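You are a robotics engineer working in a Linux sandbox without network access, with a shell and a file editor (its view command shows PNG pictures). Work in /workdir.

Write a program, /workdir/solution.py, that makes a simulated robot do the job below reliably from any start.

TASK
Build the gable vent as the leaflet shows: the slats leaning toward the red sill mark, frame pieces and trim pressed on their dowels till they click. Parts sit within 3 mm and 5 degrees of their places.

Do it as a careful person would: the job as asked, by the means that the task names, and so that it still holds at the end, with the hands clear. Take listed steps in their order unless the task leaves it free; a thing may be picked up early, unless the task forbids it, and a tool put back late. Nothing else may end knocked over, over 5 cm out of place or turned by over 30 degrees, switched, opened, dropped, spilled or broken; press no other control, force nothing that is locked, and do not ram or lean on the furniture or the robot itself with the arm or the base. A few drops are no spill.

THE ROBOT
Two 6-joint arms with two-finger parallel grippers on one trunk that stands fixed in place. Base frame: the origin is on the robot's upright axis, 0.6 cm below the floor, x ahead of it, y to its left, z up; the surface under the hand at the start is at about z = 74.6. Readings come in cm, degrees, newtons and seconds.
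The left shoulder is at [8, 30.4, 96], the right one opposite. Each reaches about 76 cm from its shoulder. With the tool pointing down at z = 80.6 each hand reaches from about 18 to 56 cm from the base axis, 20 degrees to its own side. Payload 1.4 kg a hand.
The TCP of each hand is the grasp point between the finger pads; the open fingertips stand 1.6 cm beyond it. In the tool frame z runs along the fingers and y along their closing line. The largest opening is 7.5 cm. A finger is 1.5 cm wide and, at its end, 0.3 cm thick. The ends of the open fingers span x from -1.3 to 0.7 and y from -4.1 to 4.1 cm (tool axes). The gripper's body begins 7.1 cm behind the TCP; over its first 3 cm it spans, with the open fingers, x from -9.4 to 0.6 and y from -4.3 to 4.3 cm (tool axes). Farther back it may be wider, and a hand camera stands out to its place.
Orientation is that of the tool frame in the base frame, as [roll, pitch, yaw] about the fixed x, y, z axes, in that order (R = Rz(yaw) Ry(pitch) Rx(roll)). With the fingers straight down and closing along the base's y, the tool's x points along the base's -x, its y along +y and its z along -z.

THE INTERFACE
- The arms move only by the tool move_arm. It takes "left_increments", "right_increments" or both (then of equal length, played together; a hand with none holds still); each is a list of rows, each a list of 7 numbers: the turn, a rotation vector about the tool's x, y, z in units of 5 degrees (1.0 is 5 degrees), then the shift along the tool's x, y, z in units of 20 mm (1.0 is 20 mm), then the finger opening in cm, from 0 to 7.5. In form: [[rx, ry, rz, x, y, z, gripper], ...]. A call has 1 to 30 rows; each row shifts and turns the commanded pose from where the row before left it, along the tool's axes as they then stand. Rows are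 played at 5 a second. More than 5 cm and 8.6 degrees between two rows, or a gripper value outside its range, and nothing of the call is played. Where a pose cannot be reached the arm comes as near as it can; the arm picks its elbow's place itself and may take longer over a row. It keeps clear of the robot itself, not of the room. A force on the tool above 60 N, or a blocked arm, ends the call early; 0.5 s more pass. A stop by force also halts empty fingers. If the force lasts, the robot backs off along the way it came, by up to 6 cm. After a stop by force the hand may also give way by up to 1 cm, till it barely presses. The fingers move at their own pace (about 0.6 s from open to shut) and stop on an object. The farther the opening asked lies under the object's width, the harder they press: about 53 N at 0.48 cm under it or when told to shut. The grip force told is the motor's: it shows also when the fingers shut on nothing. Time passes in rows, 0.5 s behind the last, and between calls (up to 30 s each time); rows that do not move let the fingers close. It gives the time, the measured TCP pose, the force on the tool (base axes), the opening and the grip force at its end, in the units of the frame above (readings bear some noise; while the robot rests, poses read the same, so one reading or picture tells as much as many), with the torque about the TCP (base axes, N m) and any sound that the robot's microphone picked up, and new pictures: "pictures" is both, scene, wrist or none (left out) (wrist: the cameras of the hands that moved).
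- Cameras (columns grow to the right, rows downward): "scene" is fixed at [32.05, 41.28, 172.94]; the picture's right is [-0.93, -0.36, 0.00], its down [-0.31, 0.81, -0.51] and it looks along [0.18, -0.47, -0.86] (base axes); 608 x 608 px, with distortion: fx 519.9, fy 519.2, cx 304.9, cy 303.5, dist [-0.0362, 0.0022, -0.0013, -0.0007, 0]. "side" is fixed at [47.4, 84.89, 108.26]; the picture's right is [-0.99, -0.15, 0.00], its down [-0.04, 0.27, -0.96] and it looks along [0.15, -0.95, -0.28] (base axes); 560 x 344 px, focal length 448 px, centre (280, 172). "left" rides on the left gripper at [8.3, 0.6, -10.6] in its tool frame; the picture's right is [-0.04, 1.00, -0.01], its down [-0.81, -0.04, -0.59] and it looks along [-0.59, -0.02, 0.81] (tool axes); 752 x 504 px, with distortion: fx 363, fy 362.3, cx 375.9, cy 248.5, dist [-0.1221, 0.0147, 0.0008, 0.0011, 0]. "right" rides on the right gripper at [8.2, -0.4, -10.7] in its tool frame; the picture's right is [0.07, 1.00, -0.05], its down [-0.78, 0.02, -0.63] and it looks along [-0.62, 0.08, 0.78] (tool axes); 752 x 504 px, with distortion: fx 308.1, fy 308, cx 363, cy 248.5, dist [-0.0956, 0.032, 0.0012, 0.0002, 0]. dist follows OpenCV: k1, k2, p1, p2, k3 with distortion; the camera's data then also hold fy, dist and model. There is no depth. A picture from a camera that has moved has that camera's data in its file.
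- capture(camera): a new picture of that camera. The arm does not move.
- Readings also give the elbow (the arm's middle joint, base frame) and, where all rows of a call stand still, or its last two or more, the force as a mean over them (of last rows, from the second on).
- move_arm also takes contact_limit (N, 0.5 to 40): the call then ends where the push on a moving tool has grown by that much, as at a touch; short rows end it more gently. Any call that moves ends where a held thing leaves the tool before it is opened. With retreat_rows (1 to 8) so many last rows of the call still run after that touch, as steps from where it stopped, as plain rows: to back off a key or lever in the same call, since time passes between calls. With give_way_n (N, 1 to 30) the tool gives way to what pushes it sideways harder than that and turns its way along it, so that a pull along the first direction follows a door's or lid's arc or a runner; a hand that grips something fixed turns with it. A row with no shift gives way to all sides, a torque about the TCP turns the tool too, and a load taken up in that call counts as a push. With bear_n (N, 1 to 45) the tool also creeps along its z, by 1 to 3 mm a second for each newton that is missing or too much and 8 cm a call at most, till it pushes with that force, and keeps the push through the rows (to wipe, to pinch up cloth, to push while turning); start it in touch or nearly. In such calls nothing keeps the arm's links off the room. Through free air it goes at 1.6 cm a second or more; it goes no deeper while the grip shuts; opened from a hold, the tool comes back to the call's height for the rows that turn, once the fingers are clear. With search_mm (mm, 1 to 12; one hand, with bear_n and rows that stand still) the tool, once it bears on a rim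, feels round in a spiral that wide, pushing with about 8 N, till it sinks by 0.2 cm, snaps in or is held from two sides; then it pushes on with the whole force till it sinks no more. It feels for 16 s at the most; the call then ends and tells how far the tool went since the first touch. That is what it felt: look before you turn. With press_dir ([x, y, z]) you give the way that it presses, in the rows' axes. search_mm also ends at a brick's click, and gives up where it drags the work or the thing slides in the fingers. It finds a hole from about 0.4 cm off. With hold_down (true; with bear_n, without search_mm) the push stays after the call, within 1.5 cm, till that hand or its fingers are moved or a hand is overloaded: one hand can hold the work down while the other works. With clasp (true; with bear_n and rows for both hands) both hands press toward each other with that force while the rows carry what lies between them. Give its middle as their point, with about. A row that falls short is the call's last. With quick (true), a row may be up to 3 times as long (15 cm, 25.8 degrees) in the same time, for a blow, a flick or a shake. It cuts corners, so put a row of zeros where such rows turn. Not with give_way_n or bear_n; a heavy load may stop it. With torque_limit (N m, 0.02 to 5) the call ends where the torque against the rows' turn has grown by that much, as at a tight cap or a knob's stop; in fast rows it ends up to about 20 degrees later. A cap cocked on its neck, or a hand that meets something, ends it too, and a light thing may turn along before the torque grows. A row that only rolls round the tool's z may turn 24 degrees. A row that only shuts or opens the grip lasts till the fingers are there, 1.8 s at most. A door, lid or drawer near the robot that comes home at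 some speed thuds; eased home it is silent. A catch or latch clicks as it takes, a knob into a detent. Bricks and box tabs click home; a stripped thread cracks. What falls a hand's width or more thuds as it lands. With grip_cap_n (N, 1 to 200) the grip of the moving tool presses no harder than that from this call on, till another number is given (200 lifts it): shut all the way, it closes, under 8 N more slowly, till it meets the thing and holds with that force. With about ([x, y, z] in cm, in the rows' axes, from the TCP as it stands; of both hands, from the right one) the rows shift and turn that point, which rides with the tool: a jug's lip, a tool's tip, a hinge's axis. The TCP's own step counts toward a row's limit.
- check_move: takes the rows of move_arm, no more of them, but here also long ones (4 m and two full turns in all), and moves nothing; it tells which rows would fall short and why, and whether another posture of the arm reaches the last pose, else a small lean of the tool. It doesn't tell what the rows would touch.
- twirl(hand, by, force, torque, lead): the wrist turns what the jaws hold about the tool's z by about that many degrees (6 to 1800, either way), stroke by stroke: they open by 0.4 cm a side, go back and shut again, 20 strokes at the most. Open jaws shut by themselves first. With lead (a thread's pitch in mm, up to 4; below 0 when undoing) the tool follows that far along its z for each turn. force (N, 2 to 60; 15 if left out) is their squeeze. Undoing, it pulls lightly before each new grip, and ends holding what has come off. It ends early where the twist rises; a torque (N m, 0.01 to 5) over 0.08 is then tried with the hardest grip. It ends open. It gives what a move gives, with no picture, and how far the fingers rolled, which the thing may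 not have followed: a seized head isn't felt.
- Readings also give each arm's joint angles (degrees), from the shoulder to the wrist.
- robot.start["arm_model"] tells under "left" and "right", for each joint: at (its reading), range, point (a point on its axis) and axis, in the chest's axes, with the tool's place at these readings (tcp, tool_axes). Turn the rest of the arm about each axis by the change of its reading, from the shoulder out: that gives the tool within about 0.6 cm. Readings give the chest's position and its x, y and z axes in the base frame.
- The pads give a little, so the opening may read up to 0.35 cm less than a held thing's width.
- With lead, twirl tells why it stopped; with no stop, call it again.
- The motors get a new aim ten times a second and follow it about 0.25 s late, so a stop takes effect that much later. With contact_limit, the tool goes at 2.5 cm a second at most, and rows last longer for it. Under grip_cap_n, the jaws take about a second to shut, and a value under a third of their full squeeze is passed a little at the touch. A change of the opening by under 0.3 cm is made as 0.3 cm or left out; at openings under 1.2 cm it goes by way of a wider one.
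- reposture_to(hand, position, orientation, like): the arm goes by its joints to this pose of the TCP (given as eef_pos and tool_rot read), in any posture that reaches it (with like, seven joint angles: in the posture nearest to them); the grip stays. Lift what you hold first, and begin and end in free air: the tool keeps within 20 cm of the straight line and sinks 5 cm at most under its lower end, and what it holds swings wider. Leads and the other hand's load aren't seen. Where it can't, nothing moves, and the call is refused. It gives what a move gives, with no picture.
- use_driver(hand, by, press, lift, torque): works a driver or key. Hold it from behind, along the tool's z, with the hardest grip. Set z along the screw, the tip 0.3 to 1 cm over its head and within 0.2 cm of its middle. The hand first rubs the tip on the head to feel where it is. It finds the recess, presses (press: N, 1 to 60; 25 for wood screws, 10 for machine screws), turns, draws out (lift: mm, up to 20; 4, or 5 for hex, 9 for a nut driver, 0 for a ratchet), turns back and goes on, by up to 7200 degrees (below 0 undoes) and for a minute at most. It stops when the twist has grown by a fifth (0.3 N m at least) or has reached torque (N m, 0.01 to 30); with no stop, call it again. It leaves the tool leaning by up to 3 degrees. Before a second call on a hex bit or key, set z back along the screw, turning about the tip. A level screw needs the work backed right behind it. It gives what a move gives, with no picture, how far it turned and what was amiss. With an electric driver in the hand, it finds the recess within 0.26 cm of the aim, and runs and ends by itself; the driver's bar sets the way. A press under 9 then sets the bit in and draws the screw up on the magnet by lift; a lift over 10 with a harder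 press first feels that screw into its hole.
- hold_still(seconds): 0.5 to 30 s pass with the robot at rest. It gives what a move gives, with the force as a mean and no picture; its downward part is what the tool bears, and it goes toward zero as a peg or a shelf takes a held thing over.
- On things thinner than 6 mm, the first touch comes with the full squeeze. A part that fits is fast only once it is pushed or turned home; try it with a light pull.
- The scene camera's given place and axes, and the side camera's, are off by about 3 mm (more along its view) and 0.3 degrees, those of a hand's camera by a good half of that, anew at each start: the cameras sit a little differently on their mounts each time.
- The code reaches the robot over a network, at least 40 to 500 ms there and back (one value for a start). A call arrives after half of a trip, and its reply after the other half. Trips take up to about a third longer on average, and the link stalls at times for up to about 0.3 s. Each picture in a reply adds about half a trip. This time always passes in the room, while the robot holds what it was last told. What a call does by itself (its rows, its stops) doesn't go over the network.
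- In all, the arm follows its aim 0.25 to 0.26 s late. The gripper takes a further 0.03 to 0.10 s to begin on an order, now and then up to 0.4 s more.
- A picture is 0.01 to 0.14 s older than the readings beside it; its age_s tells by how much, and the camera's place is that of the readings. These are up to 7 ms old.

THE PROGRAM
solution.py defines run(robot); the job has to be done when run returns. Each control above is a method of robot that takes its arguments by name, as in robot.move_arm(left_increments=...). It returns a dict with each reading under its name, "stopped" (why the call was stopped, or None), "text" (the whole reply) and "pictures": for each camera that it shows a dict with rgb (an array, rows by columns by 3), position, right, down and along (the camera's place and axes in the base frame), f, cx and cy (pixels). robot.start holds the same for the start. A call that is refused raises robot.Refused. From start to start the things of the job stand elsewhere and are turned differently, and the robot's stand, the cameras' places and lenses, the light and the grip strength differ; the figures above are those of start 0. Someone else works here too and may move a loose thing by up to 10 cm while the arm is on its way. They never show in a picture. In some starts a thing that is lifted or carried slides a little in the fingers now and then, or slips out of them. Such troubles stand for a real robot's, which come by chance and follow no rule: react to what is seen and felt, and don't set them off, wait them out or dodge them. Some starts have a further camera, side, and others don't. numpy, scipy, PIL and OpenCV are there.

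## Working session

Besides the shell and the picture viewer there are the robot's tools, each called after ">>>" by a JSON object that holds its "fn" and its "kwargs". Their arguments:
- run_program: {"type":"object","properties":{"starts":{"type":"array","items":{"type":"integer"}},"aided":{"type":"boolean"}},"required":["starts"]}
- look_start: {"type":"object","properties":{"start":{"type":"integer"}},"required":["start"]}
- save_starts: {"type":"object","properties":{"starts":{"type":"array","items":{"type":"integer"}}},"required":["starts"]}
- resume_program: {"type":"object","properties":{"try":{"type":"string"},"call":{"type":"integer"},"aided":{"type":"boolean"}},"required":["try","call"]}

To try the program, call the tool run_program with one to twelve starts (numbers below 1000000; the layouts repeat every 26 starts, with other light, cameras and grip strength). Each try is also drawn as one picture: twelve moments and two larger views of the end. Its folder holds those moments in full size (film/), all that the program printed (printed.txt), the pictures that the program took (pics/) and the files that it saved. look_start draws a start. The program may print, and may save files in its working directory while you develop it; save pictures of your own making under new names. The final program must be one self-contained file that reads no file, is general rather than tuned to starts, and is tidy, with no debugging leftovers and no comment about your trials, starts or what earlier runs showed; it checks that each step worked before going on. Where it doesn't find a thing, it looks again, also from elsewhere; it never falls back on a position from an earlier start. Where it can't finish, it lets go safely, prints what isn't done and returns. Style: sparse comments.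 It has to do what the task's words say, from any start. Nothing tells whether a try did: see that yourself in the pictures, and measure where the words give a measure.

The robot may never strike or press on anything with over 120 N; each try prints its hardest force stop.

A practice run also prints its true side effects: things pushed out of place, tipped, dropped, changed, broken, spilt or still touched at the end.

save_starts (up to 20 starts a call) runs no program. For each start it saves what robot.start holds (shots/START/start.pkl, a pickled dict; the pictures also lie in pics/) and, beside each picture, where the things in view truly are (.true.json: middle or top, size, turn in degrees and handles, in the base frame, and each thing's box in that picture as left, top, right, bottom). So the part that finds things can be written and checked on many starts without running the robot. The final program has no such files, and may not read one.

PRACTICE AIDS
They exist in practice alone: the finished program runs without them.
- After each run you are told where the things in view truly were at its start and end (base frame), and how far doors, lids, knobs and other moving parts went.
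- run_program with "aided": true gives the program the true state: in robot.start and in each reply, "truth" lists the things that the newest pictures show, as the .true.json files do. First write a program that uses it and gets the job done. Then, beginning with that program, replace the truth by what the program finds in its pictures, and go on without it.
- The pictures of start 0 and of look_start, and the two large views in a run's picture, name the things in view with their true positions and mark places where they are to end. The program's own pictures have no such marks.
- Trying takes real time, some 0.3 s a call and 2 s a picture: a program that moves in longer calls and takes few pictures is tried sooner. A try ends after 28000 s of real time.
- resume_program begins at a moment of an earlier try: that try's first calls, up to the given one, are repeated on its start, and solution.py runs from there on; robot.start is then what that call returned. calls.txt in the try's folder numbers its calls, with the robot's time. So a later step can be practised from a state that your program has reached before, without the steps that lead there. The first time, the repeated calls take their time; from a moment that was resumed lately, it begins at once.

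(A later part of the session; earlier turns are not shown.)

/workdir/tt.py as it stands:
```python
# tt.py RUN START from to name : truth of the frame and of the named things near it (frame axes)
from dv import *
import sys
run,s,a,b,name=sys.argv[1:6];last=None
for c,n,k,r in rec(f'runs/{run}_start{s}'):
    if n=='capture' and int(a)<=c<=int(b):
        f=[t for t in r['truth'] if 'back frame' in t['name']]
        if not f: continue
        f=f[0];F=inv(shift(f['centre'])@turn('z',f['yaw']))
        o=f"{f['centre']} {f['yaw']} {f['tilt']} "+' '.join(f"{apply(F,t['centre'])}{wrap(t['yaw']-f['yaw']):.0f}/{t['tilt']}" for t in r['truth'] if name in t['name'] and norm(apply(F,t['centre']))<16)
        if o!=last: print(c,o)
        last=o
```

>>> {"fn": "run_program", "kwargs": {"starts": [51,53,49,26,31,32,33,38,41,47], "aided": true}}

```text
start 51: the program ran to its end; ended at 1549 s after 829 calls; force stops 0; side effects: none; picture: runs/030_start51/film.png
truly, at the start (base frame, cm): screened back frame middle [52.2, -3.2, 74.7], turned -99.0 degrees; cedar slat middle [22.6, -31.4, 77.0], turned 90.0 degrees; cedar slat middle [26.3, -31.4, 77.0], turned 90.0 degrees; cedar slat middle [29.9, -31.4, 77.0], turned 90.0 degrees; cedar slat middle [33.5, -31.3, 77.0], turned 90.0 degrees; cedar slat middle [37.2, -31.3, 77.0], turned 90.0 degrees; left jamb middle [41.0, 25.0, 77.4], turned 97.0 degrees; right jamb middle [43.5, 13.6, 77.1], turned -77.0 degrees; frame rail middle [41.5, -33.1, 77.4], turned 78.0 degrees; frame rail middle [53.9, -25.2, 75.2], turned 33.0 degrees; long trim middle [39.9, 39.9, 75.2], turned 94.0 degrees; long trim middle [39.6, 31.9, 75.2], turned 93.0 degrees; short trim middle [29.0, -48.5, 75.2],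 turned -41.0 degrees; short trim middle [54.3, -45.9, 74.9], turned 46.0 degrees; slat board middle [35.9, -35.9, 76.0], turned -90.0 degrees; jamb board middle [39.6, 29.5, 76.0], turned -95.0 degrees
truly, at the end (base frame, cm): screened back frame middle [33.9, -5.9, 74.7], turned -2.0 degrees; cedar slat middle [33.5, -14.1, 77.0], turned -2.0 degrees; cedar slat middle [33.7, -10.0, 77.0], turned -2.0 degrees; cedar slat middle [33.9, -5.9, 77.0], turned 178.0 degrees; cedar slat middle [34.1, -1.7, 77.0], turned 178.0 degrees; cedar slat middle [34.2, 2.4, 77.0], turned 178.0 degrees; left jamb middle [25.7, -5.6, 77.7], turned -2.0 degrees; right jamb middle [42.2, -6.2, 77.7], turned -2.0 degrees; frame rail middle [34.4, 6.1, 77.7], turned -2.0 degrees; frame rail middle [33.5, -17.9, 77.7], turned 178.0 degrees; long trim middle [42.5, -6.2, 80.3], turned -2.0 degrees; long trim middle [25.4, -5.6, 80.3], turned -2.0 degrees; short trim middle [34.4, 6.1, 80.3], turned -2.0 degrees; short trim middle [33.5, -17.9, 80.3], turned 178.0 degrees; slat board middle [35.9, -35.9, 76.0], turned -90.0 degrees; jamb board middle [39.6, 29.5, 76.0], turned -95.0 degrees

start 53: the program ran to its end; ended at 1670 s after 844 calls; force stops 0; side effects: none; picture: runs/030_start53/film.png
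truly, at the start (base frame, cm): screened back frame middle [56.8, 0.7, 75.0], turned -88.0 degrees; cedar slat middle [38.3, -25.8, 77.4], turned 82.0 degrees; cedar slat middle [41.7, -27.2, 77.4], turned 82.0 degrees; cedar slat middle [45.3, -27.7, 77.4], turned 82.0 degrees; cedar slat middle [48.9, -28.3, 77.4], turned 82.0 degrees; cedar slat middle [51.2, -28.5, 77.4], turned 82.0 degrees; left jamb middle [43.3, 27.5, 77.7], turned 96.0 degrees; right jamb middle [41.7, 19.3, 77.7], turned 107.0 degrees; frame rail middle [57.5, -30.7, 77.7], turned 93.0 degrees; frame rail middle [67.0, -26.5, 75.8], turned 37.0 degrees; long trim middle [48.8, 42.8, 75.6], turned -74.0 degrees; long trim middle [45.0, 34.5, 75.6], turned 99.0 degrees; short trim middle [40.4, -42.6, 75.6], turned -157.0 degrees; short trim middle [67.8, -38.3, 75.2], turned 72.0 degrees; jamb board middle [46.6, 32.3, 76.3], turned -73.0 degrees; slat board middle [50.5, -33.2, 76.3], turned -98.0 degrees
truly, at the end (base frame, cm): screened back frame middle [38.9, -1.0, 75.0], turned 8.0 degrees; cedar slat middle [37.8, 7.2, 77.4], turned 8.0 degrees; cedar slat middle [38.3, 3.1, 77.4], turned 8.0 degrees; cedar slat middle [38.8, -1.0, 77.4], turned 8.0 degrees; cedar slat middle [39.4, -5.1, 77.4], turned -172.0 degrees; cedar slat middle [40.0, -9.1, 77.4], turned -172.0 degrees; left jamb middle [30.7, -2.2, 78.0], turned 8.0 degrees; right jamb middle [47.0, 0.1, 78.0], turned 8.0 degrees; frame rail middle [37.2, 10.8, 78.0], turned -172.0 degrees; frame rail middle [40.5, -12.9, 78.0], turned -172.0 degrees; long trim middle [47.3, 0.2, 80.7], turned -172.0 degrees; long trim middle [30.4, -2.2, 80.7], turned 8.0 degrees; short trim middle [37.2, 10.8, 80.7], turned -172.0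 degrees; short trim middle [70.0, -37.6, 74.7], turned 75.0 degrees; jamb board middle [46.6, 32.3, 76.3], turned -73.0 degrees; slat board middle [50.5, -33.2, 76.3], turned -98.0 degrees

start 49: the program ran to its end; ended at 1424 s after 841 calls; force stops 0; side effects: none; picture: runs/030_start49/film.png
truly, at the start (base frame, cm): screened back frame middle [55.9, -9.0, 74.7], turned -89.0 degrees; cedar slat middle [31.8, -34.0, 77.1], turned 85.0 degrees; cedar slat middle [35.5, -34.4, 77.1], turned 85.0 degrees; cedar slat middle [39.2, -34.7, 77.1], turned 85.0 degrees; cedar slat middle [42.9, -35.1, 77.1], turned 85.0 degrees; cedar slat middle [46.6, -35.4, 77.1], turned 85.0 degrees; left jamb middle [42.2, 19.6, 77.5], turned -103.0 degrees; right jamb middle [47.8, 13.5, 77.5], turned 74.0 degrees; frame rail middle [51.3, -30.3, 77.5], turned 79.0 degrees; frame rail middle [56.7, -37.1, 75.5], turned -93.0 degrees; long trim middle [49.5, 36.9, 75.3], turned 84.0 degrees; long trim middle [49.3, 28.6, 75.3], turned -95.0 degrees; short trim middle [30.9, -51.4, 75.3], turned -89.0 degrees; short trim middle [51.2, -53.3, 75.3], turned -47.0 degrees; slat board middle [44.8, -39.9, 76.1], turned -95.0 degrees; jamb board middle [48.5, 24.0, 76.1], turned -98.0 degrees
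truly, at the end (base frame, cm): screened back frame middle [40.1, -6.1, 74.7], turned -9.0 degrees; cedar slat middle [41.3, 2.3, 77.2], turned 171.0 degrees; cedar slat middle [40.7, -1.9, 77.1], turned 171.0 degrees; cedar slat middle [40.0, -6.0, 77.1], turned 171.0 degrees; cedar slat middle [39.4, -10.2, 77.1], turned -9.0 degrees; cedar slat middle [38.7, -14.4, 77.1], turned -9.0 degrees; left jamb middle [31.8, -4.8, 77.8], turned -9.0 degrees; right jamb middle [48.4, -7.4, 77.8], turned -9.0 degrees; frame rail middle [42.0, 6.0, 77.8], turned 171.0 degrees; frame rail middle [38.2, -18.2, 77.8], turned 171.0 degrees; long trim middle [48.7, -7.4, 80.5], turned -9.0 degrees; long trim middle [31.5, -4.7, 80.5], turned 171.0 degrees; short trim middle [42.0, 6.0, 80.5], turned -9.0 degrees; short trim middle [38.2, -18.2, 80.5], turned -8.0 degrees; slat board middle [45.4, -40.1, 76.1], turned -93.0 degrees

start 26: the program ran to its end; ended at 1599 s after 864 calls; force stops 0; side effects: none; picture: runs/030_start26/film.png
truly, at the start (base frame, cm): screened back frame middle [58.8, -15.2, 75.6], turned -94.0 degrees; cedar slat middle [32.6, -37.8, 77.9], turned 98.0 degrees; cedar slat middle [36.8, -36.8, 77.9], turned 90.0 degrees; cedar slat middle [40.3, -36.8, 77.9], turned 90.0 degrees; cedar slat middle [43.9, -36.8, 77.9], turned 90.0 degrees; cedar slat middle [47.4, -36.8, 77.9], turned 90.0 degrees; left jamb middle [47.8, 17.9, 78.2], turned 84.0 degrees; right jamb middle [51.5, 8.0, 78.2], turned -102.0 degrees; frame rail middle [51.9, -36.8, 78.2], turned -99.0 degrees; frame rail middle [58.8, -35.8, 78.2], turned 82.0 degrees; long trim middle [55.6, 30.6, 76.1], turned -91.0 degrees; long trim middle [49.3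, 24.3, 76.1], turned 82.0 degrees; short trim middle [34.7, -50.7, 76.1], turned 12.0 degrees; short trim middle [61.3, -52.7, 76.1], turned 104.0 degrees; jamb board middle [48.6, 20.4, 76.9], turned -97.0 degrees; slat board middle [46.1, -41.3, 76.9], turned -90.0 degrees
truly, at the end (base frame, cm): screened back frame middle [38.3, -9.0, 75.6], turned -15.0 degrees; cedar slat middle [40.4, -1.3, 77.9], turned 165.0 degrees; cedar slat middle [39.3, -5.1, 77.9], turned 165.0 degrees; cedar slat middle [38.2, -9.0, 77.9], turned 165.0 degrees; cedar slat middle [37.3, -12.9, 77.9], turned 165.0 degrees; cedar slat middle [36.3, -16.8, 77.9], turned -15.0 degrees; left jamb middle [30.6, -7.0, 78.5], turned -15.0 degrees; right jamb middle [46.1, -11.1, 78.5], turned -15.0 degrees; frame rail middle [41.3, 2.2, 78.5], turned -15.0 degrees; frame rail middle [35.4, -20.3, 78.5], turned 165.0 degrees; long trim middle [46.4, -11.1, 81.1], turned 165.0 degrees; long trim middle [30.3, -6.9, 81.1], turned -15.0 degrees; short trim middle [41.3, 2.2, 81.1], turned -15.0 degrees; short trim middle [35.4, -20.3, 81.1], turned 165.0 degrees; slat board middle [46.1, -41.3, 76.9], turned -90.0 degrees

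start 31: the program ran to its end; ended at 2761 s after 1469 calls; force stops 0; side effects: gv left was pushed out of place; picture: runs/030_start31/film.png
truly, at the start (base frame, cm): screened back frame middle [59.4, -7.3, 75.7], turned -79.0 degrees; cedar slat middle [37.6, -29.0, 78.1], turned 73.0 degrees; cedar slat middle [41.1, -30.0, 78.1], turned 73.0 degrees; cedar slat middle [44.6, -31.1, 78.1], turned 73.0 degrees; cedar slat middle [48.1, -32.1, 78.1], turned 73.0 degrees; cedar slat middle [51.6, -33.2, 78.1], turned 73.0 degrees; left jamb middle [50.6, 13.8, 78.4], turned 88.0 degrees; right jamb middle [47.6, 21.2, 78.4], turned -103.0 degrees; frame rail middle [55.0, -33.0, 78.4], turned 73.0 degrees; frame rail middle [65.4, -26.2, 76.2], turned -146.0 degrees; long trim middle [51.9, 34.9, 76.3], turned 75.0 degrees; long trim middle [50.4, 28.8, 76.3], turned 80.0 degrees; short trim middle [43.2, -47.8, 76.3], turned 148.0 degrees; short trim middle [56.1, -49.3, 76.3], turned -49.0 degrees; jamb board middle [50.3, 25.3, 77.0], turned -100.0 degrees; slat board middle [49.0, -37.2, 77.0], turned -107.0 degrees
truly, at the end (base frame, cm): screened back frame middle [46.6, 10.6, 75.7], turned -9.0 degrees; cedar slat middle [47.9, 18.8, 78.1], turned -9.0 degrees; cedar slat middle [47.3, 14.7, 78.1], turned -9.0 degrees; cedar slat middle [46.5, 10.6, 78.1], turned -9.0 degrees; cedar slat middle [45.9, 6.6, 78.1], turned -9.0 degrees; cedar slat middle [45.2, 2.5, 78.1], turned 171.0 degrees; left jamb middle [38.4, 11.9, 78.7], turned -9.0 degrees; right jamb middle [54.8, 9.3, 78.7], turned -9.0 degrees; frame rail middle [48.6, 22.5, 78.7], turned -9.0 degrees; frame rail middle [44.7, -1.3, 78.7], turned -9.0 degrees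; long trim middle [55.1, 9.2, 81.4], turned -10.0 degrees; long trim middle [38.2, 12.0, 81.4], turned -9.0 degrees; short trim middle [44.7, -1.3, 81.4], turned 171.0 degrees; short trim middle [48.6, 22.5, 81.4], turned 171.0 degrees; slat board middle [49.0, -37.6, 77.0], turned -107.0 degrees; jamb board middle [54.7, 37.5, 77.0], turned -100.0 degrees

start 32: the program ran to its end; ended at 1434 s after 751 calls; force stops 0; side effects: none; picture: runs/030_start32/film.png
truly, at the start (base frame, cm): screened back frame middle [53.4, 0.6, 75.9], turned 95.0 degrees; cedar slat middle [35.4, -26.5, 78.3], turned 97.0 degrees; cedar slat middle [39.1, -26.0, 78.3], turned 97.0 degrees; cedar slat middle [42.9, -25.5, 78.3], turned 97.0 degrees; cedar slat middle [46.6, -25.1, 78.3], turned 97.0 degrees; cedar slat middle [50.4, -24.6, 78.3], turned 97.0 degrees; left jamb middle [42.7, 18.1, 78.7], turned -93.0 degrees; right jamb middle [43.2, 23.5, 78.7], turned -85.0 degrees; frame rail middle [54.6, -25.4, 78.7], turned -81.0 degrees; frame rail middle [58.2, -23.2, 78.7], turned 104.0 degrees; long trim middle [42.5, 40.4, 76.5], turned 94.0 degrees; long trim middle [42.3, 32.0, 76.5], turned -87.0 degrees; short trim middle [51.8, -41.5, 76.5], turned -20.0 degrees; short trim middle [66.8, -34.9, 76.4], turned -7.0 degrees; slat board middle [49.6, -29.5, 77.2], turned -83.0 degrees; jamb board middle [43.8, 29.7, 77.2], turned -86.0 degrees
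truly, at the end (base frame, cm): screened back frame middle [37.2, -1.2, 75.9], turned 5.0 degrees; cedar slat middle [36.4, 7.3, 78.4], turned -175.0 degrees; cedar slat middle [36.8, 3.0, 78.4], turned -175.0 degrees; cedar slat middle [37.2, -1.3, 78.4], turned 5.0 degrees; cedar slat middle [37.5, -5.5, 78.4], turned 5.0 degrees; cedar slat middle [37.8, -9.8, 78.4], turned 5.0 degrees; left jamb middle [28.6, -2.0, 79.0], turned 5.0 degrees; right jamb middle [45.7, -0.5, 79.0], turned 5.0 degrees; frame rail middle [36.1, 11.1, 79.0], turned 5.0 degrees; frame rail middle [38.3, -13.6, 79.0], turned 5.0 degrees; long trim middle [46.0, -0.5, 81.7], turned 5.0 degrees; long trim middle [28.3, -2.0, 81.7], turned -175.0 degrees; short trim middle [36.1, 11.1, 81.7], turned 5.0 degrees; short trim middle [38.3, -13.6, 81.7], turned 5.0 degrees; jamb board middle [45.2, 32.2, 77.2], turned -88.0 degrees; slat board middle [49.1, -31.4, 77.2], turned -78.0 degrees

start 33: the program ran to its end; ended at 1528 s after 903 calls; force stops 0; side effects: none; picture: runs/030_start33/film.png
truly, at the start (base frame, cm): screened back frame middle [64.0, -12.7, 74.9], turned 1.0 degrees; cedar slat middle [35.5, -37.9, 77.3], turned 80.0 degrees; cedar slat middle [39.2, -38.5, 77.3], turned 81.0 degrees; cedar slat middle [43.0, -39.0, 77.3], turned 81.0 degrees; cedar slat middle [46.7, -39.6, 77.3], turned 81.0 degrees; cedar slat middle [50.4, -40.2, 77.3], turned 81.0 degrees; left jamb middle [50.6, 15.5, 77.6], turned 87.0 degrees; right jamb middle [53.3, 8.4, 77.6], turned -89.0 degrees; frame rail middle [53.8, -39.2, 77.6], turned 77.0 degrees; frame rail middle [60.8, -40.9, 77.6], turned -87.0 degrees; long trim middle [47.9, 29.6, 75.4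], turned -87.0 degrees; long trim middle [52.1, 22.2, 75.4], turned 87.0 degrees; short trim middle [34.5, -52.4, 75.4], turned -176.0 degrees; short trim middle [52.0, -56.4, 75.4], turned 170.0 degrees; jamb board middle [53.6, 19.6, 76.2], turned -90.0 degrees; slat board middle [48.3, -44.7, 76.2], turned -99.0 degrees
truly, at the end (base frame, cm): screened back frame middle [41.3, -11.8, 74.9], turned -8.0 degrees; cedar slat middle [42.5, -3.3, 77.3], turned 172.0 degrees; cedar slat middle [41.9, -7.5, 77.3], turned 172.0 degrees; cedar slat middle [41.2, -11.7, 77.3], turned 172.0 degrees; cedar slat middle [40.7, -15.9, 77.3], turned -8.0 degrees; cedar slat middle [40.2, -20.2, 77.3], turned -8.0 degrees; left jamb middle [32.9, -10.6, 78.0], turned -8.0 degrees; right jamb middle [49.8, -12.9, 78.0], turned -8.0 degrees; frame rail middle [42.9, 0.5, 78.0], turned 172.0 degrees; frame rail middle [39.7, -24.0, 78.0], turned 172.0 degrees; long trim middle [32.6, -10.6, 80.7], turned 172.0 degrees; long trim middle [50.1, -12.9, 80.7], turned -8.0 degrees; short trim middle [42.9, 0.5, 80.7], turned 172.0 degrees; short trim middle [39.7, -24.0, 80.7], turned 172.0 degrees; slat board middle [48.2, -44.7, 76.2], turned -99.0 degrees

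start 38: the program ran to its end; ended at 1313 s after 745 calls; force stops 0; side effects: none; picture: runs/030_start38/film.png
truly, at the start (base frame, cm): screened back frame middle [57.0, 0.3, 74.5], turned -81.0 degrees; cedar slat middle [29.7, -25.8, 76.9], turned 90.0 degrees; cedar slat middle [33.3, -25.8, 76.9], turned 90.0 degrees; cedar slat middle [37.0, -25.8, 76.9], turned 90.0 degrees; cedar slat middle [40.7, -25.9, 76.9], turned 90.0 degrees; cedar slat middle [44.3, -25.9, 76.9], turned 90.0 degrees; left jamb middle [51.2, 25.2, 77.2], turned 87.0 degrees; right jamb middle [44.5, 19.6, 77.2], turned 93.0 degrees; frame rail middle [60.4, -23.2, 75.1], turned 14.0 degrees; frame rail middle [56.6, -16.3, 74.9], turned -179.0 degrees; long trim middle [46.9, 40.4, 75.0], turned 93.0 degrees; long trim middle [46.5, 31.6, 75.0], turned -85.0 degrees; short trim middle [34.7, -42.8, 75.0], turned -154.0 degrees; short trim middle [47.5, -41.1, 75.0], turned 42.0 degrees; slat board middle [42.9, -30.5, 75.8], turned -91.0 degrees; jamb board middle [51.9, 28.8, 75.8], turned -93.0 degrees
truly, at the end (base frame, cm): screened back frame middle [37.4, -0.5, 74.5], turned -19.0 degrees; cedar slat middle [40.0, 7.4, 76.9], turned -19.0 degrees; cedar slat middle [38.7, 3.4, 76.9], turned 161.0 degrees; cedar slat middle [37.4, -0.6, 76.9], turned 161.0 degrees; cedar slat middle [36.0, -4.5, 76.9], turned -19.0 degrees; cedar slat middle [34.8, -8.4, 76.9], turned 161.0 degrees; left jamb middle [29.6, 2.1, 77.5], turned -19.0 degrees; right jamb middle [45.3, -3.2, 77.5], turned -19.0 degrees; frame rail middle [41.3, 10.9, 77.5], turned -19.0 degrees; frame rail middle [33.6, -12.0, 77.5], turned 161.0 degrees; long trim middle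 [29.3, 2.2, 80.2], turned -19.0 degrees; long trim middle [45.6, -3.3, 80.2], turned -19.0 degrees; short trim middle [41.3, 10.9, 80.2], turned -19.0 degrees; short trim middle [33.6, -12.0, 80.2], turned -19.0 degrees; slat board middle [43.5, -32.3, 75.8], turned -87.0 degrees

start 41: the program ran to its end; ended at 1216 s after 580 calls; force stops 0; side effects: none; picture: runs/030_start41/film.png
truly, at the start (base frame, cm): screened back frame middle [61.4, -8.8, 75.8], turned 179.0 degrees; cedar slat middle [41.0, -36.1, 78.2], turned 92.0 degrees; cedar slat middle [44.8, -36.0, 78.2], turned 92.0 degrees; cedar slat middle [48.5, -35.9, 78.2], turned 92.0 degrees; cedar slat middle [52.2, -37.7, 78.2], turned 91.0 degrees; cedar slat middle [56.0, -35.7, 78.2], turned 92.0 degrees; left jamb middle [49.4, 12.5, 78.6], turned -89.0 degrees; right jamb middle [50.1, 20.4, 78.6], turned 96.0 degrees; frame rail middle [61.4, -33.9, 78.6], turned 102.0 degrees; frame rail middle [68.9, -33.8, 78.6], turned -104.0 degrees; long trim middle [58.7, 37.5, 76.4], turned -68.0 degrees; long trim middle [47.1, 27.2, 76.4], turned -93.0 degrees; short trim middle [48.1, -49.9, 76.4], turned 179.0 degrees; short trim middle [71.5, -49.1, 76.3], turned 162.0 degrees; slat board middle [54.7, -40.5, 77.2], turned -89.0 degrees; jamb board middle [51.5, 24.8, 77.2], turned -90.0 degrees
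truly, at the end (base frame, cm): screened back frame middle [45.1, -8.3, 75.8], turned 0.0 degrees; cedar slat middle [41.0, -36.1, 78.2], turned 92.0 degrees; cedar slat middle [44.8, -36.0, 78.2], turned 92.0 degrees; cedar slat middle [48.5, -35.9, 78.2], turned 92.0 degrees; cedar slat middle [52.2, -37.7, 78.2], turned 91.0 degrees; cedar slat middle [56.0, -35.7, 78.2], turned 92.0 degrees; left jamb middle [36.7, -8.2, 78.9], turned 0.0 degrees; right jamb middle [53.6, -8.3, 79.0], turned 0.0 degrees; frame rail middle [61.4, -33.9, 78.6], turned 102.0 degrees; frame rail middle [68.9, -33.8, 78.6], turned -104.0 degrees; long trim middle [58.7, 37.9, 76.4], turned -68.0 degrees; long trim middle [47.2, 27.5, 76.4], turned -92.0 degrees; short trim middle [48.1, -49.9, 76.4], turned 179.0 degrees; short trim middle [71.5, -49.1, 76.3], turned 162.0 degrees; slat board middle [54.7, -40.5, 77.2], turned -89.0 degrees

start 47: the program ran to its end; ended at 1281 s after 749 calls; force stops 0; side effects: none; picture: runs/030_start47/film.png
truly, at the start (base frame, cm): screened back frame middle [56.5, 0.4, 75.4], turned -90.0 degrees; cedar slat middle [35.2, -25.3, 77.8], turned 92.0 degrees; cedar slat middle [38.9, -25.2, 77.8], turned 92.0 degrees; cedar slat middle [42.5, -25.1, 77.8], turned 92.0 degrees; cedar slat middle [46.2, -25.0, 77.8], turned 92.0 degrees; cedar slat middle [49.8, -24.9, 77.8], turned 92.0 degrees; left jamb middle [48.6, 27.5, 78.1], turned 115.0 degrees; right jamb middle [48.9, 19.2, 78.0], turned 112.0 degrees; frame rail middle [55.4, -25.1, 78.1], turned 97.0 degrees; frame rail middle [65.5, -19.8, 76.0], turned -7.0 degrees; long trim middle [45.1, 43.2, 75.9], turned 97.0 degrees; long trim middle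 [45.9, 35.3, 75.9], turned 102.0 degrees; short trim middle [38.1, -40.5, 75.9], turned 22.0 degrees; short trim middle [62.6, -41.4, 75.9], turned -164.0 degrees; jamb board middle [46.8, 32.9, 76.7], turned -83.0 degrees; slat board middle [48.6, -29.5, 76.7], turned -88.0 degrees
truly, at the end (base frame, cm): screened back frame middle [43.8, 1.5, 75.4], turned -69.0 degrees; cedar slat middle [51.5, 4.5, 77.8], turned 111.0 degrees; cedar slat middle [47.6, 3.0, 77.8], turned 111.0 degrees; cedar slat middle [43.8, 1.6, 77.8], turned -69.0 degrees; cedar slat middle [39.9, 0.0, 77.8], turned -69.0 degrees; cedar slat middle [36.0, -1.4, 77.8], turned -69.0 degrees; left jamb middle [40.8, 9.2, 78.4], turned -69.0 degrees; right jamb middle [46.7, -6.3, 78.4], turned -69.0 degrees; frame rail middle [32.5, -2.8, 78.4], turned 111.0 degrees; frame rail middle [55.0, 5.8, 78.4], turned 111.0 degrees; long trim middle [46.8, -6.5, 81.1], turned -69.0 degrees; long trim middle [40.7, 9.5, 81.1], turned 111.0 degrees; short trim middle [55.0, 5.8, 81.1], turned 111.0 degrees; short trim middle [32.5, -2.8, 81.1], turned -69.0 degrees; jamb board middle [46.8, 32.9, 76.7], turned -83.0 degrees
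```

```bash
cd /workdir && ./lb
```

```text
== 030_start26 40:su<r5(39,-9,-12)<l3.
  89 INJECTED |(39,-9,-14)..p! 141:rija<r8...p! 204:hera<r4.
  236 INJECTED |(39,-9,-14)...p! 294:sira<r5.
  325 INJECTED |(39,-9,-14)...p! 382:sl5<r3.. 420:sl4<r3.
  454 INJECTED |(38,-9,-14).. 494:sl3<r3.. 531:sl2<r3.. 575:sl1<r6.. 618:letr<l5..p! 670:ritr<l21<r12..p! 739:hetr<r5.
  765 INJECTED |(38,-9,-15)..p! 814:sitr<r16..p! BUILT END864
== 030_start31 40:su<r7(42,-4,-12)<l3..p! 132:rija<r16..p! 185:hera<r7...p! 244:sira<r19<l10....p! 340:sl5<r3...
  388 the frame has moved |Tf(43,-2,-10)<r3.
  472 the frame has moved |vfff(44,1,-10)<r3.
  560 the frame has moved |Tff(45,4,-9)<r4.
  671 the frame has moved |f(46,7,-9)
  692 the slat isn't where it should be |(46,7,-9)
  711 the slat isn't where it should be |(46,7,-9)
  730 the slat isn't where it should be |(46,7,-9)
  749 the slat isn't where it should be |(46,7,-9)Mf(46,7,-9)<r11.. 827:sl4<l17<r8.. 891:sl3<r3.TMTff(47,11,-10)<r4.. 998:sl2<r4.. 1039:sl1<r7.. 1082:letr<l5..p! 1137:ritr<l11..........M(47,11,-9)...p! 1332:hetr<r28<l15..p! 1404:sitr<r6...p! BUILT END1469
== 030_start32 52:su<l6ffffff(37,-1,5)<r12..p! 148:rija<r12
  152 the right jamb isn't where it should be |f(37,-1,5)<l18<r10..p! 235:hera<r7...p! 294:sira<r4...p! 353:sl5<r3.. 393:sl4<r3.. 434:sl3<r3.. 476:sl2<r3.. 515:sl1<r7.. 554:letr<l4..p! 605:ritr<l6.!. 641:hetr<r7..!. 690:sitr<r16...p! BUILT END751
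== 030_start33 42:su<r6(42,-12,-7)<l4.
  94 INJECTED |(42,-12,-7)..p! 147:rija<r10..p! 198:hera<r5.
  229 INJECTED |(42,-12,-7)...p! 293:sira<r5.
  328 INJECTED |(41,-12,-7)...p! 385:sl5<r3.. 426:sl4<r3.
  458 INJECTED |(41,-12,-7).. 497:sl3<r3.. 540:sl2<r3..p 595:sl1<r7.. 644:letr<l5..p! 699:ritr<l19..p! 758:hetr<r5.
  791 INJECTED |(41,-12,-8)..p! 846:sitr<r6..p! BUILT END903
== 030_start38 40:su<l6ff(37,-0,-19)<l3..p! 130:rija<l4..p! 182:hera<r14<l7...p! 255:sira<r17<l7...p! 343:sl5<r3.. 388:sl4<r3.. 429:sl3<r3.. 468:sl2<r3.. 507:sl1<r6.. 545:letr<l4..p! 596:ritr<l5..p! 648:hetr<r6..p! 698:sitr<r4..p! BUILT END745
== 030_start41 40:su<r25<r5
  70 the right arm was stopped: row 1 (row 1: the arm can't take that pose from this posture; short by 0.0 cm and 5.0 degrees) |<r4(45,-8,0)<r10
  118 the fingers didn't get round the left jamb |f(45,-8,0)<r11
  148 the fingers didn't get round the left jamb |(45,-8,0)<l14
  178 no free way for the left arm |v
  178 no free way for the left arm |
  178 no free way for the left arm |v
  178 no free way for the left arm |
  178 no free way for the left arm |vMMvf(45,-8,0)<l7.M(45,-8,-0)..p! 302:rija<l15..ppM(45,-8,-0)M(45,-8,-0)M(45,-8,-0)M(45,-8,-0)M(45,-8,-0)M(45,-8,-0)M(45,-8,-0)M(45,-8,-0)M(45,-8,-0)M(45,-8,-0)M(45,-8,-0)M
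  580 PRINT Stopping: the right jamb isn't where it should be |
  580 PRINT Not done: right jamb, head rail, sill rail, slat 5, slat 4, slat 3, slat 2, slat 1, left trim, right trim, head trim, sill trim | END580
== 030_start47 40:su<l5(44,2,-69)<l6..p! 105:rija<l9...p! 171:hera<r17<l10...p! 255:sira<r3...p! 314:sl5<r3.. 352:sl4<r3.. 395:sl3<r3.. 435:sl2<r3.. 476:sl1<r6.. 519:letr<l4..p! 568:ritr<l10...p! 633:hetr<r21<l14..p! 700:sitr<r8..p! BUILT END749
== 030_start49 40:su<r6(40,-6,-8)<r17..p! 108:rija<r12..p! 165:hera<r5...p! 224:sira<r21<l13.........p! 385:sl5<r3.. 425:sl4<r3
  430 things have moved near the slat |(40,-6,-9)<r3.. 486:sl3<r3.. 526:sl2<r3.. 568:sl1<r6... 624:letr<l5..p! 677:ritr<l16..p! 737:hetr<r7..p! 788:sitr<r6..p! BUILT END841
== 030_start51 40:su<r7(35,-6,-1)<l2..p! 107:rija<r6..p! 156:hera<r3...p! 212:sira<r19
  217 the rail isn't where it should be |f(34,-6,-1)<r18<l12..
  295 the left arm was stopped: row 6 (row 6: the arm would meet the robot's body; short by 0.8 cm and 2.0 degrees) |vf(34,-6,-1)<l9...p! 385:sl5<r3.. 422:sl4<r3.. 462:sl3<r3.. 508:sl2<r3.t. 550:sl1<r7.. 589:letr<l4..p! 641:ritr<l6.
  667 the frame has moved |(34,-6,-2)..p! 725:hetr<r5..p! 773:sitr<r5..p! BUILT END829
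== 030_start53 40:su<r9(40,-1,8)<l3....p! 128:rija<l5..p! 180:hera<r6...p! 237:sira<r21<l11...!. 325:sl5<r3.. 364:sl4<r3.. 404:sl3<r3.. 446:sl2<r5.. 488:sl1<r7.. 526:letr<l4.!. 564:ritr<l6.!. 600:hetr<r6.!. 633:sitr
  633 no grasp on a short trim |(39,-1,8)<r32
  666 missed the short trim |f(39,-1,8)
  685 no grasp on a short trim |(39,-1,8)
  703 no grasp on a short trim |(39,-1,8)
  719 no grasp on a short trim |(39,-1,8)
  737 no grasp on a short trim |(39,-1,8)
  755 no grasp on a short trim |(39,-1,8)
  773 no grasp on a short trim |(39,-1,8)M(39,-1,8)M(39,-1,8)M(39,-1,8)M
  844 PRINT Stopping: no grasp on a short trim |
  844 PRINT Not done: sill trim | END844
```

```bash
cd /workdir && awk '($1>=340 && $1<=388)||($1>=440 && $1<=472)' runs/030_start31/log.txt | grep -v "see s" | cut -c1-170; python3 tt.py 030 31 350 480 slat | cut -c1-150
```

```text
340  see l RA0/0 
340  see r bo71/102 fr57/179 ri73/150 le78/134 RA77/135 [ 0.1   0.    0.02 -0.01  0.02  0.04]
340 truth ([38.9, -15.7, 78.7], -13.0, 0) ([41.7, -4.0, 75.7], -14.0, 0)
340 CHECKPOINT slat 5
340 fill >slat 5
340  fetch >slat 5
340   close_on slat@[ 38 -29  78] G(r c3.3 [ 0.  -0.4  2.9  1.8  1.3  0.   0. ])
344    see r sl65/118 sl64/118 fr44/59 SL79/88 
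345    settle 0.06/0.13 in 0
346    settle 0.11/0.15 in 0
347   lift R G(r c3.3 [ 0.  -0.4  2.9  1.8  1.3  0.   0. ])
348  get_ready R >slat 5
351   see r sl72/112 sl67/111 sl68/111 fr48/64 SL87/51 
351   seating 1.0 rel 0.0
351  mount R >slat 5
356   see l le75/110 ri73/103 fr85/72 SL89/59 
356   see r ri74/211 fr55/55 lo71/120 SL65/50 [ 0.68 -0.68 -0.03  0.02 -0.01 -0.07]
356   offs [-0.02 -0.24  8.19] [-0.   -0.24  8.27]
360   settle 0.12/0.12 in 3
363   see l fr82/70 SL90/64 
363   see r ri71/204 ra74/101 fr54/57 lo71/111 SL70/50 [-0.16  0.35 -0.05 -0.01  0.02  0.02]
364   settle 0.08/0.1 in 1
366   felt [-3.37  0.83  2.66] [-3.55  0.83  2.69]
370   see l le33/94 ra35/95 ri41/81 fr20/37 bo21/45 SL69/88 
370   see r ri64/147 ra22/77 fr50/98 lo70/130 SL58/49 [-0.29  0.52 -0.01 -0.03 -0.08  0.01]
370   offs [-3.29 -0.07  2.59] [-3.32 -0.07  2.77]
371   felt [-3.22  0.28  1.57] [-3.27  0.28  1.49]
375   see l le33/99 ra21/103 ri39/74 fr39/68 SL73/81 
375   see r ri67/126 ra25/89 fr37/107 lo71/137 bo27/82 SL70/46 [ 0.82  0.16 -0.2   0.    0.1   0.24]
375   offs [-3.33  0.25  1.65] [-3.38  0.24  1.88]
376   felt [-2.97  0.39  1.84] [-2.98  0.39  1.8 ]
380   see l ra32/108 fr18/86 le20/89 ri32/73 SL77/78 
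380   see r ri47/123 ra20/105 fr39/99 le26/51 lo76/140 SL57/47 [ 0.81 -0.04  0.04 -0.   -0.02 -0.26]
380   back_out R 
380    felt [-2.56  0.21  1.98] [-2.82  0.2   2.06]
382    frame_came R
385     see r ri41/232 fr39/79 ra9/54 bo17/91 lo43/70 
385    put_back R  0.80
388   MISHAP the frame has moved
388 survey 
441    settle 0.13/0.15 in 1
442   lift R G(r c3.4 [ 0.6 -0.3  4.9  1.9  1.3  0.   0. ])
443  get_ready R >slat 5
446   see r sl73/113 sl70/110 sl67/102 fr39/50 SL83/53 
446   seating 1.1 rel 0.0
446  mount R >slat 5
451   see l ri65/119 fr68/52 SL89/70 
451   see r ri74/228 fr52/56 lo80/101 SL60/52 [ 0.79 -0.06  0.27  0.03 -0.01 -0.11]
451   offs [-0.03  0.27  8.24] [-0.1   0.27  8.49]
454   settle 0.05/0.12 in 2
457   see l ri62/107 fr69/49 SL80/124 
457   see r ri73/218 fr53/55 lo77/110 SL60/52 [-0.01  0.22 -0.17 -0.03  0.    0.03]
461   settle 0.10/0.1 in 4
463   felt [-2.9   1.05  2.84] [-2.91  1.05  2.96]
467   see l le25/107 ra11/86 ri33/80 fr55/49 bo23/85 SL55/126 
467   see r ri44/158 ra14/113 fr26/97 le42/43 lo65/118 bo41/35 SL49/55 [-0.77  0.63  0.19 -0.07 -0.06 -0.37]
467   back_out R 
467    felt [-1.81  0.76  3.17] [-1.79  0.76  3.12]
469    frame_came R
472     see r ri32/232 fr42/84 ra13/69 ra26/61 
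472   MISHAP the frame has moved
472 set_down R
350 [41.7, -4.0, 75.7] -14.0 0 
355 [41.7, -4.0, 75.7] -14.0 0 [-0.29  3.64  9.2 ]0/35
362 [41.7, -4.0, 75.7] -14.0 0 [0.17 4.27 7.8 ]-2/36
369 [43.1, -0.7, 75.7] -12.0 0 [-0.06  5.1   6.5 ]0/41
374 [43.1, -1.5, 75.7] -11.0 0 [0.09 5.82 5.7 ]0/40
379 [43.1, -2.2, 75.7] -10.0 0 [0.08 5.9  5.6 ]0/39
384 [43.1, -2.4, 75.7] -10.0 0 [-0.09  0.49 13.2 ]-2/39
392 [43.4, -2.0, 75.7] -11.0 0 [0.01 8.35 2.4 ]0/36
450 [43.4, -2.0, 75.7] -11.0 0 [0.01 8.35 2.4 ]0/36 [0.12 3.59 9.4 ]0/35
456 [43.4, -2.0, 75.7] -11.0 0 [0.01 8.35 2.4 ]0/36 [-0.05  4.47  8.  ]-2/36
466 [44.3, 0.9, 75.7] -10.0 0 [0.17 8.25 2.4 ]0/36 [0.12 5.1  6.5 ]0/39
471 [44.3, 0.8, 75.7] -10.0 0 [0.05 8.34 2.4 ]0/36 [ 0.34 -0.75 13.9 ]-2/39
480 [44.3, 0.8, 75.7] -10.0 0 [0.05 8.34 2.4 ]0/36
```

```bash
cd /workdir && awk '($1>=400 && $1<=438)' runs/030_start31/log.txt | grep -v "see s" | cut -c1-170 | tail -32; awk '($1>=690 && $1<=712)' runs/030_start31/log.txt | cut -c1-170| tail -14;  awk '($1>=900 && $1<=930)||($1>=1137 && $1<=1215)' runs/030_start31/log.txt | grep -v "see s\|settle" | cut -c1-150;  python3 tt.py 030 31 1150 1270 "long trim" | cut -c1-150
```

```text
422  see r bo72/122 fr66/111 
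425  see r bo73/147 fr58/66 
428  see r bo77/121 
431  see r bo70/131 fr51/109 
432  take_stock 
432   see l ri69/179 le72/173 fr57/147 ra72/103 
432   see l bo68/104 le85/124 fr57/89 
432   see l bo64/139 lo83/110 fr52/47 
432   see l lo73/116 bo72/111 fr76/56 
432   see l bo80/143 fr66/94 
432   see l lo87/155 bo81/150 
432   see r bo73/122 fr66/111 
432   see r bo74/147 fr58/66 
432   see r bo78/122 
432   see r bo69/131 fr51/109 
432   found slat@[ 52 -33  78] 0.52 [ 0.   -0.01  1.  ]
432   see l ri69/179 le72/173 fr57/147 ra72/103 
432   see l bo67/104 le85/124 fr59/89 
432   see l bo64/139 lo82/110 fr50/48 
432   see l lo73/116 bo71/111 fr76/56 
432   see l bo80/143 fr66/94 
432   see l lo87/155 bo81/150 
432   see r bo72/123 fr66/111 
432   see r bo74/147 fr57/66 
432   see r bo78/120 
432   see r bo69/132 fr51/109 
432 bring_frame 
432 FRAME 43,-2,-10
432 fill >slat 5
432  fetch >slat 5
432   close_on slat@[ 41 -30  78] G(r c3.4 [ 0.6 -0.3  4.9  1.9  1.3  0.   0. ])
436    see r sl66/115 sl65/113 sl63/108 fr42/55 SL80/85 
707  see r ri69/117 le79/104 fr66/55 
708  take_stock 
708   see s bo67/119 fr59/76 ra38/39 
708   see l le73/129 fr54/130 ri71/126 bo43/58 
708   see l le84/149 ri78/149 fr67/136 
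708   see r le83/124 fr38/18 
708   see r ri69/117 le79/104 fr66/55 
708 bring_frame 
708 FRAME 46,7,-9
708 fill >slat 5
711  see l SL0/0 
711  see r SL0/0 [0. 0. 0. 0. 0. 0.]
711  MISHAP the slat isn't where it should be
711 survey 
901   lift R G(r c3.8 [0.4 0.2 7.1 1.7 1.3 0.  0. ])
902  get_ready R >slat 3
905   see r bo75/126 sl72/108 sl70/105 fr66/28 SL85/51 
905   seating 1.3 rel 0.0
905  mount R >slat 3
910   see l fr64/66 SL87/82 
910   see r ri72/159 ra74/105 fr57/85 SL72/50 [ 1.24  0.49 -0.08 -0.04  0.04 -0.15]
910   offs [-0.32  0.07  8.37] [-0.35  0.07  8.66]
915   see l fr66/64 SL76/139 
915   see r ri71/151 fr54/132 ra54/116 SL71/52 [-0.02  0.09  0.01 -0.01  0.02 -0.01]
918   felt [-3.34  0.9   2.67] [-3.45  0.9   2.73]
922   see l fr29/78 sl41/73 sl17/73 SL49/105 
922   see r ri29/128 ra10/98 sl40/99 fr34/93 ra18/78 le33/56 SL50/51 [-1.44  0.05 -0.1  -0.02 -0.07 -0.22]
922   TRACE True [-0.02  4.03 -0.02 -0.18 -0.7  -0.01]
925   see l fr32/88 sl21/50 ra9/43 SL70/85 
925   see r ri25/135 sl22/105 ra28/95 ra24/94 fr37/89 SL63/46 [-0.05 -0.03 -0.05 -0.   -0.03  0.13]
925   back_out R 
925    felt [-2.89 -0.22  2.24] [-2.87 -0.22  2.09]
927    frame_came R
930     see r ri49/171 fr6/93 ra9/93 ra21/51 bo22/35 
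930    put_back R  0.80
1137  see l fr60/90 LO77/198 
1137  see r LO0/0 [ 0.1  -0.06  0.06  0.02  0.02  0.04]
1137 truth ([38.2, 12.0, 81.4], -9.0, 0) ([46.6, 10.6, 75.7], -9.0, 0)
1137 CHECKPOINT right trim
1137 fill >right trim
1137  fetch >right trim
1137   close_on long trim@[56 47 76] G(l c11.8 [ 0.  -0.6 29.3  0.8  1.3  0.   0.1])
1141    see l fr63/21 LO90/85 
1145   lift L G(l c11.8 [ 0.  -0.6 29.3  0.8  1.3  0.   0.1])
1146  get_ready L >right trim
1149   see l fr64/20 LO87/78 
1149   seating 5.2 rel 0.0
1149  mount L >right trim
1154   see l lo70/103 sl31/64 LO85/78 
1154   see r ri59/156 fr25/29 LO61/101 [-0.18  0.35  0.02  0.02 -0.12  0.07]
1154   offs [ 0.36 -0.07  3.93] [ 0.32 -0.07  3.98]
1161   see l LO72/77 
1161   see r ri60/144 fr26/29 LO61/142 [ 0.36  0.41  0.14  0.03 -0.04 -0.08]
1165   felt [-0.17 -0.12  0.93] [-0.27 -0.12  0.96]
1169   see l LO87/78 
1169   see r ri45/102 fr24/29 LO68/145 [-0.31 -0.15 -0.03 -0.02  0.05  0.07]
1169   offs [-0.09  0.13  1.1 ] [-0.06  0.13  1.04]
1178   felt [ 0.   -0.07  1.  ] [-0.04 -0.07  1.  ]
1182   see l lo79/101 fr82/25 LO87/78 
1182   see r ri39/100 ra45/72 fr24/27 LO79/148 [ 0.03 -0.05 -0.02 -0.   -0.01  0.02]
1182   offs [0.47 0.09 1.13] [0.5  0.09 1.16]
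1182   seating 47.3 rel 0.0
1186   felt [ 0.04 -0.08  1.05] [-0.01 -0.08  1.04]
1190   see l lo80/102 fr77/24 LO86/77 
1190   see r ri58/143 fr23/29 LO64/141 [ 0.02  0.    0.01 -0.    0.01 -0.01]
1190   offs [ 0.41 -0.04  1.66] [ 0.53 -0.04  1.6 ]
1190   seating 47.2 rel 0.0
1193   felt [ 0.19 -0.02  0.95] [ 0.18 -0.02  0.95]
1197   see l fr75/26 LO88/77 
1197   see r ri51/143 fr25/29 LO78/147 [-0.   -0.01  0.01  0.    0.01 -0.01]
1197   offs [0.29 0.08 1.12] [0.34 0.07 1.16]
1197   seating 47.3 rel 0.0
1201   felt [ 0.05 -0.14  0.98] [-0.03 -0.14  0.98]
1205   see l fr81/25 LO85/77 
1205   see r ri43/102 fr25/29 LO78/147 [-0.06 -0.11  0.03 -0.    0.   -0.01]
1209   see l fr75/25 LO84/78 
1209   see r fr45/76 LO72/144 [-0.05  0.17 -0.06  0.01  0.01  0.  ]
1209   offs [0.2  0.07 1.14] [0.32 0.07 1.15]
1209   seating 47.2 rel 0.0
1213   felt [ 0.05 -0.14  0.93] [ 0.04 -0.14  0.89]
1153 [46.6, 10.6, 75.7] -9.0 0 [8.09 0.07 9.5 ]0/1 [-8.52  0.07  5.7 ]0/0
1160 [46.6, 10.6, 75.7] -9.0 0 [ 8.55 -0.27  6.8 ]0/1 [-8.52  0.07  5.7 ]0/0
1168 [46.6, 10.6, 75.7] -9.0 0 [ 8.43 -0.18  6.7 ]0/2 [-8.52  0.07  5.7 ]0/0
1181 [46.6, 10.6, 75.7] -9.0 0 [ 8.02 -0.15  6.8 ]0/2 [-8.52  0.07  5.7 ]0/0
1189 [46.6, 10.6, 75.7] -9.0 0 [ 8.01 -0.05  7.2 ]0/2 [-8.52  0.07  5.7 ]0/0
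1196 [46.6, 10.6, 75.7] -9.0 0 [ 8.22 -0.12  6.7 ]0/2 [-8.52  0.07  5.7 ]0/0
1204 [46.6, 10.6, 75.7] -9.0 0 [ 8.22 -0.12  6.7 ]0/1 [-8.52  0.07  5.7 ]0/0
1216 [46.6, 10.6, 75.7] -9.0 0 [ 7.91 -0.06  6.8 ]0/2 [-8.52  0.07  5.7 ]0/0
1238 [46.6, 10.6, 75.7] -9.0 0 [ 8.2  -0.02  7.2 ]0/1 [-8.52  0.07  5.7 ]0/0
1253 [46.6, 10.6, 75.7] -9.0 0 [ 7.91 -0.06  7.1 ]0/2 [-8.52  0.07  5.7 ]0/0
1268 [46.6, 10.6, 75.7] -9.0 0 [ 8.32 -0.1   6.9 ]0/1 [-8.52  0.07  5.7 ]0/0
```

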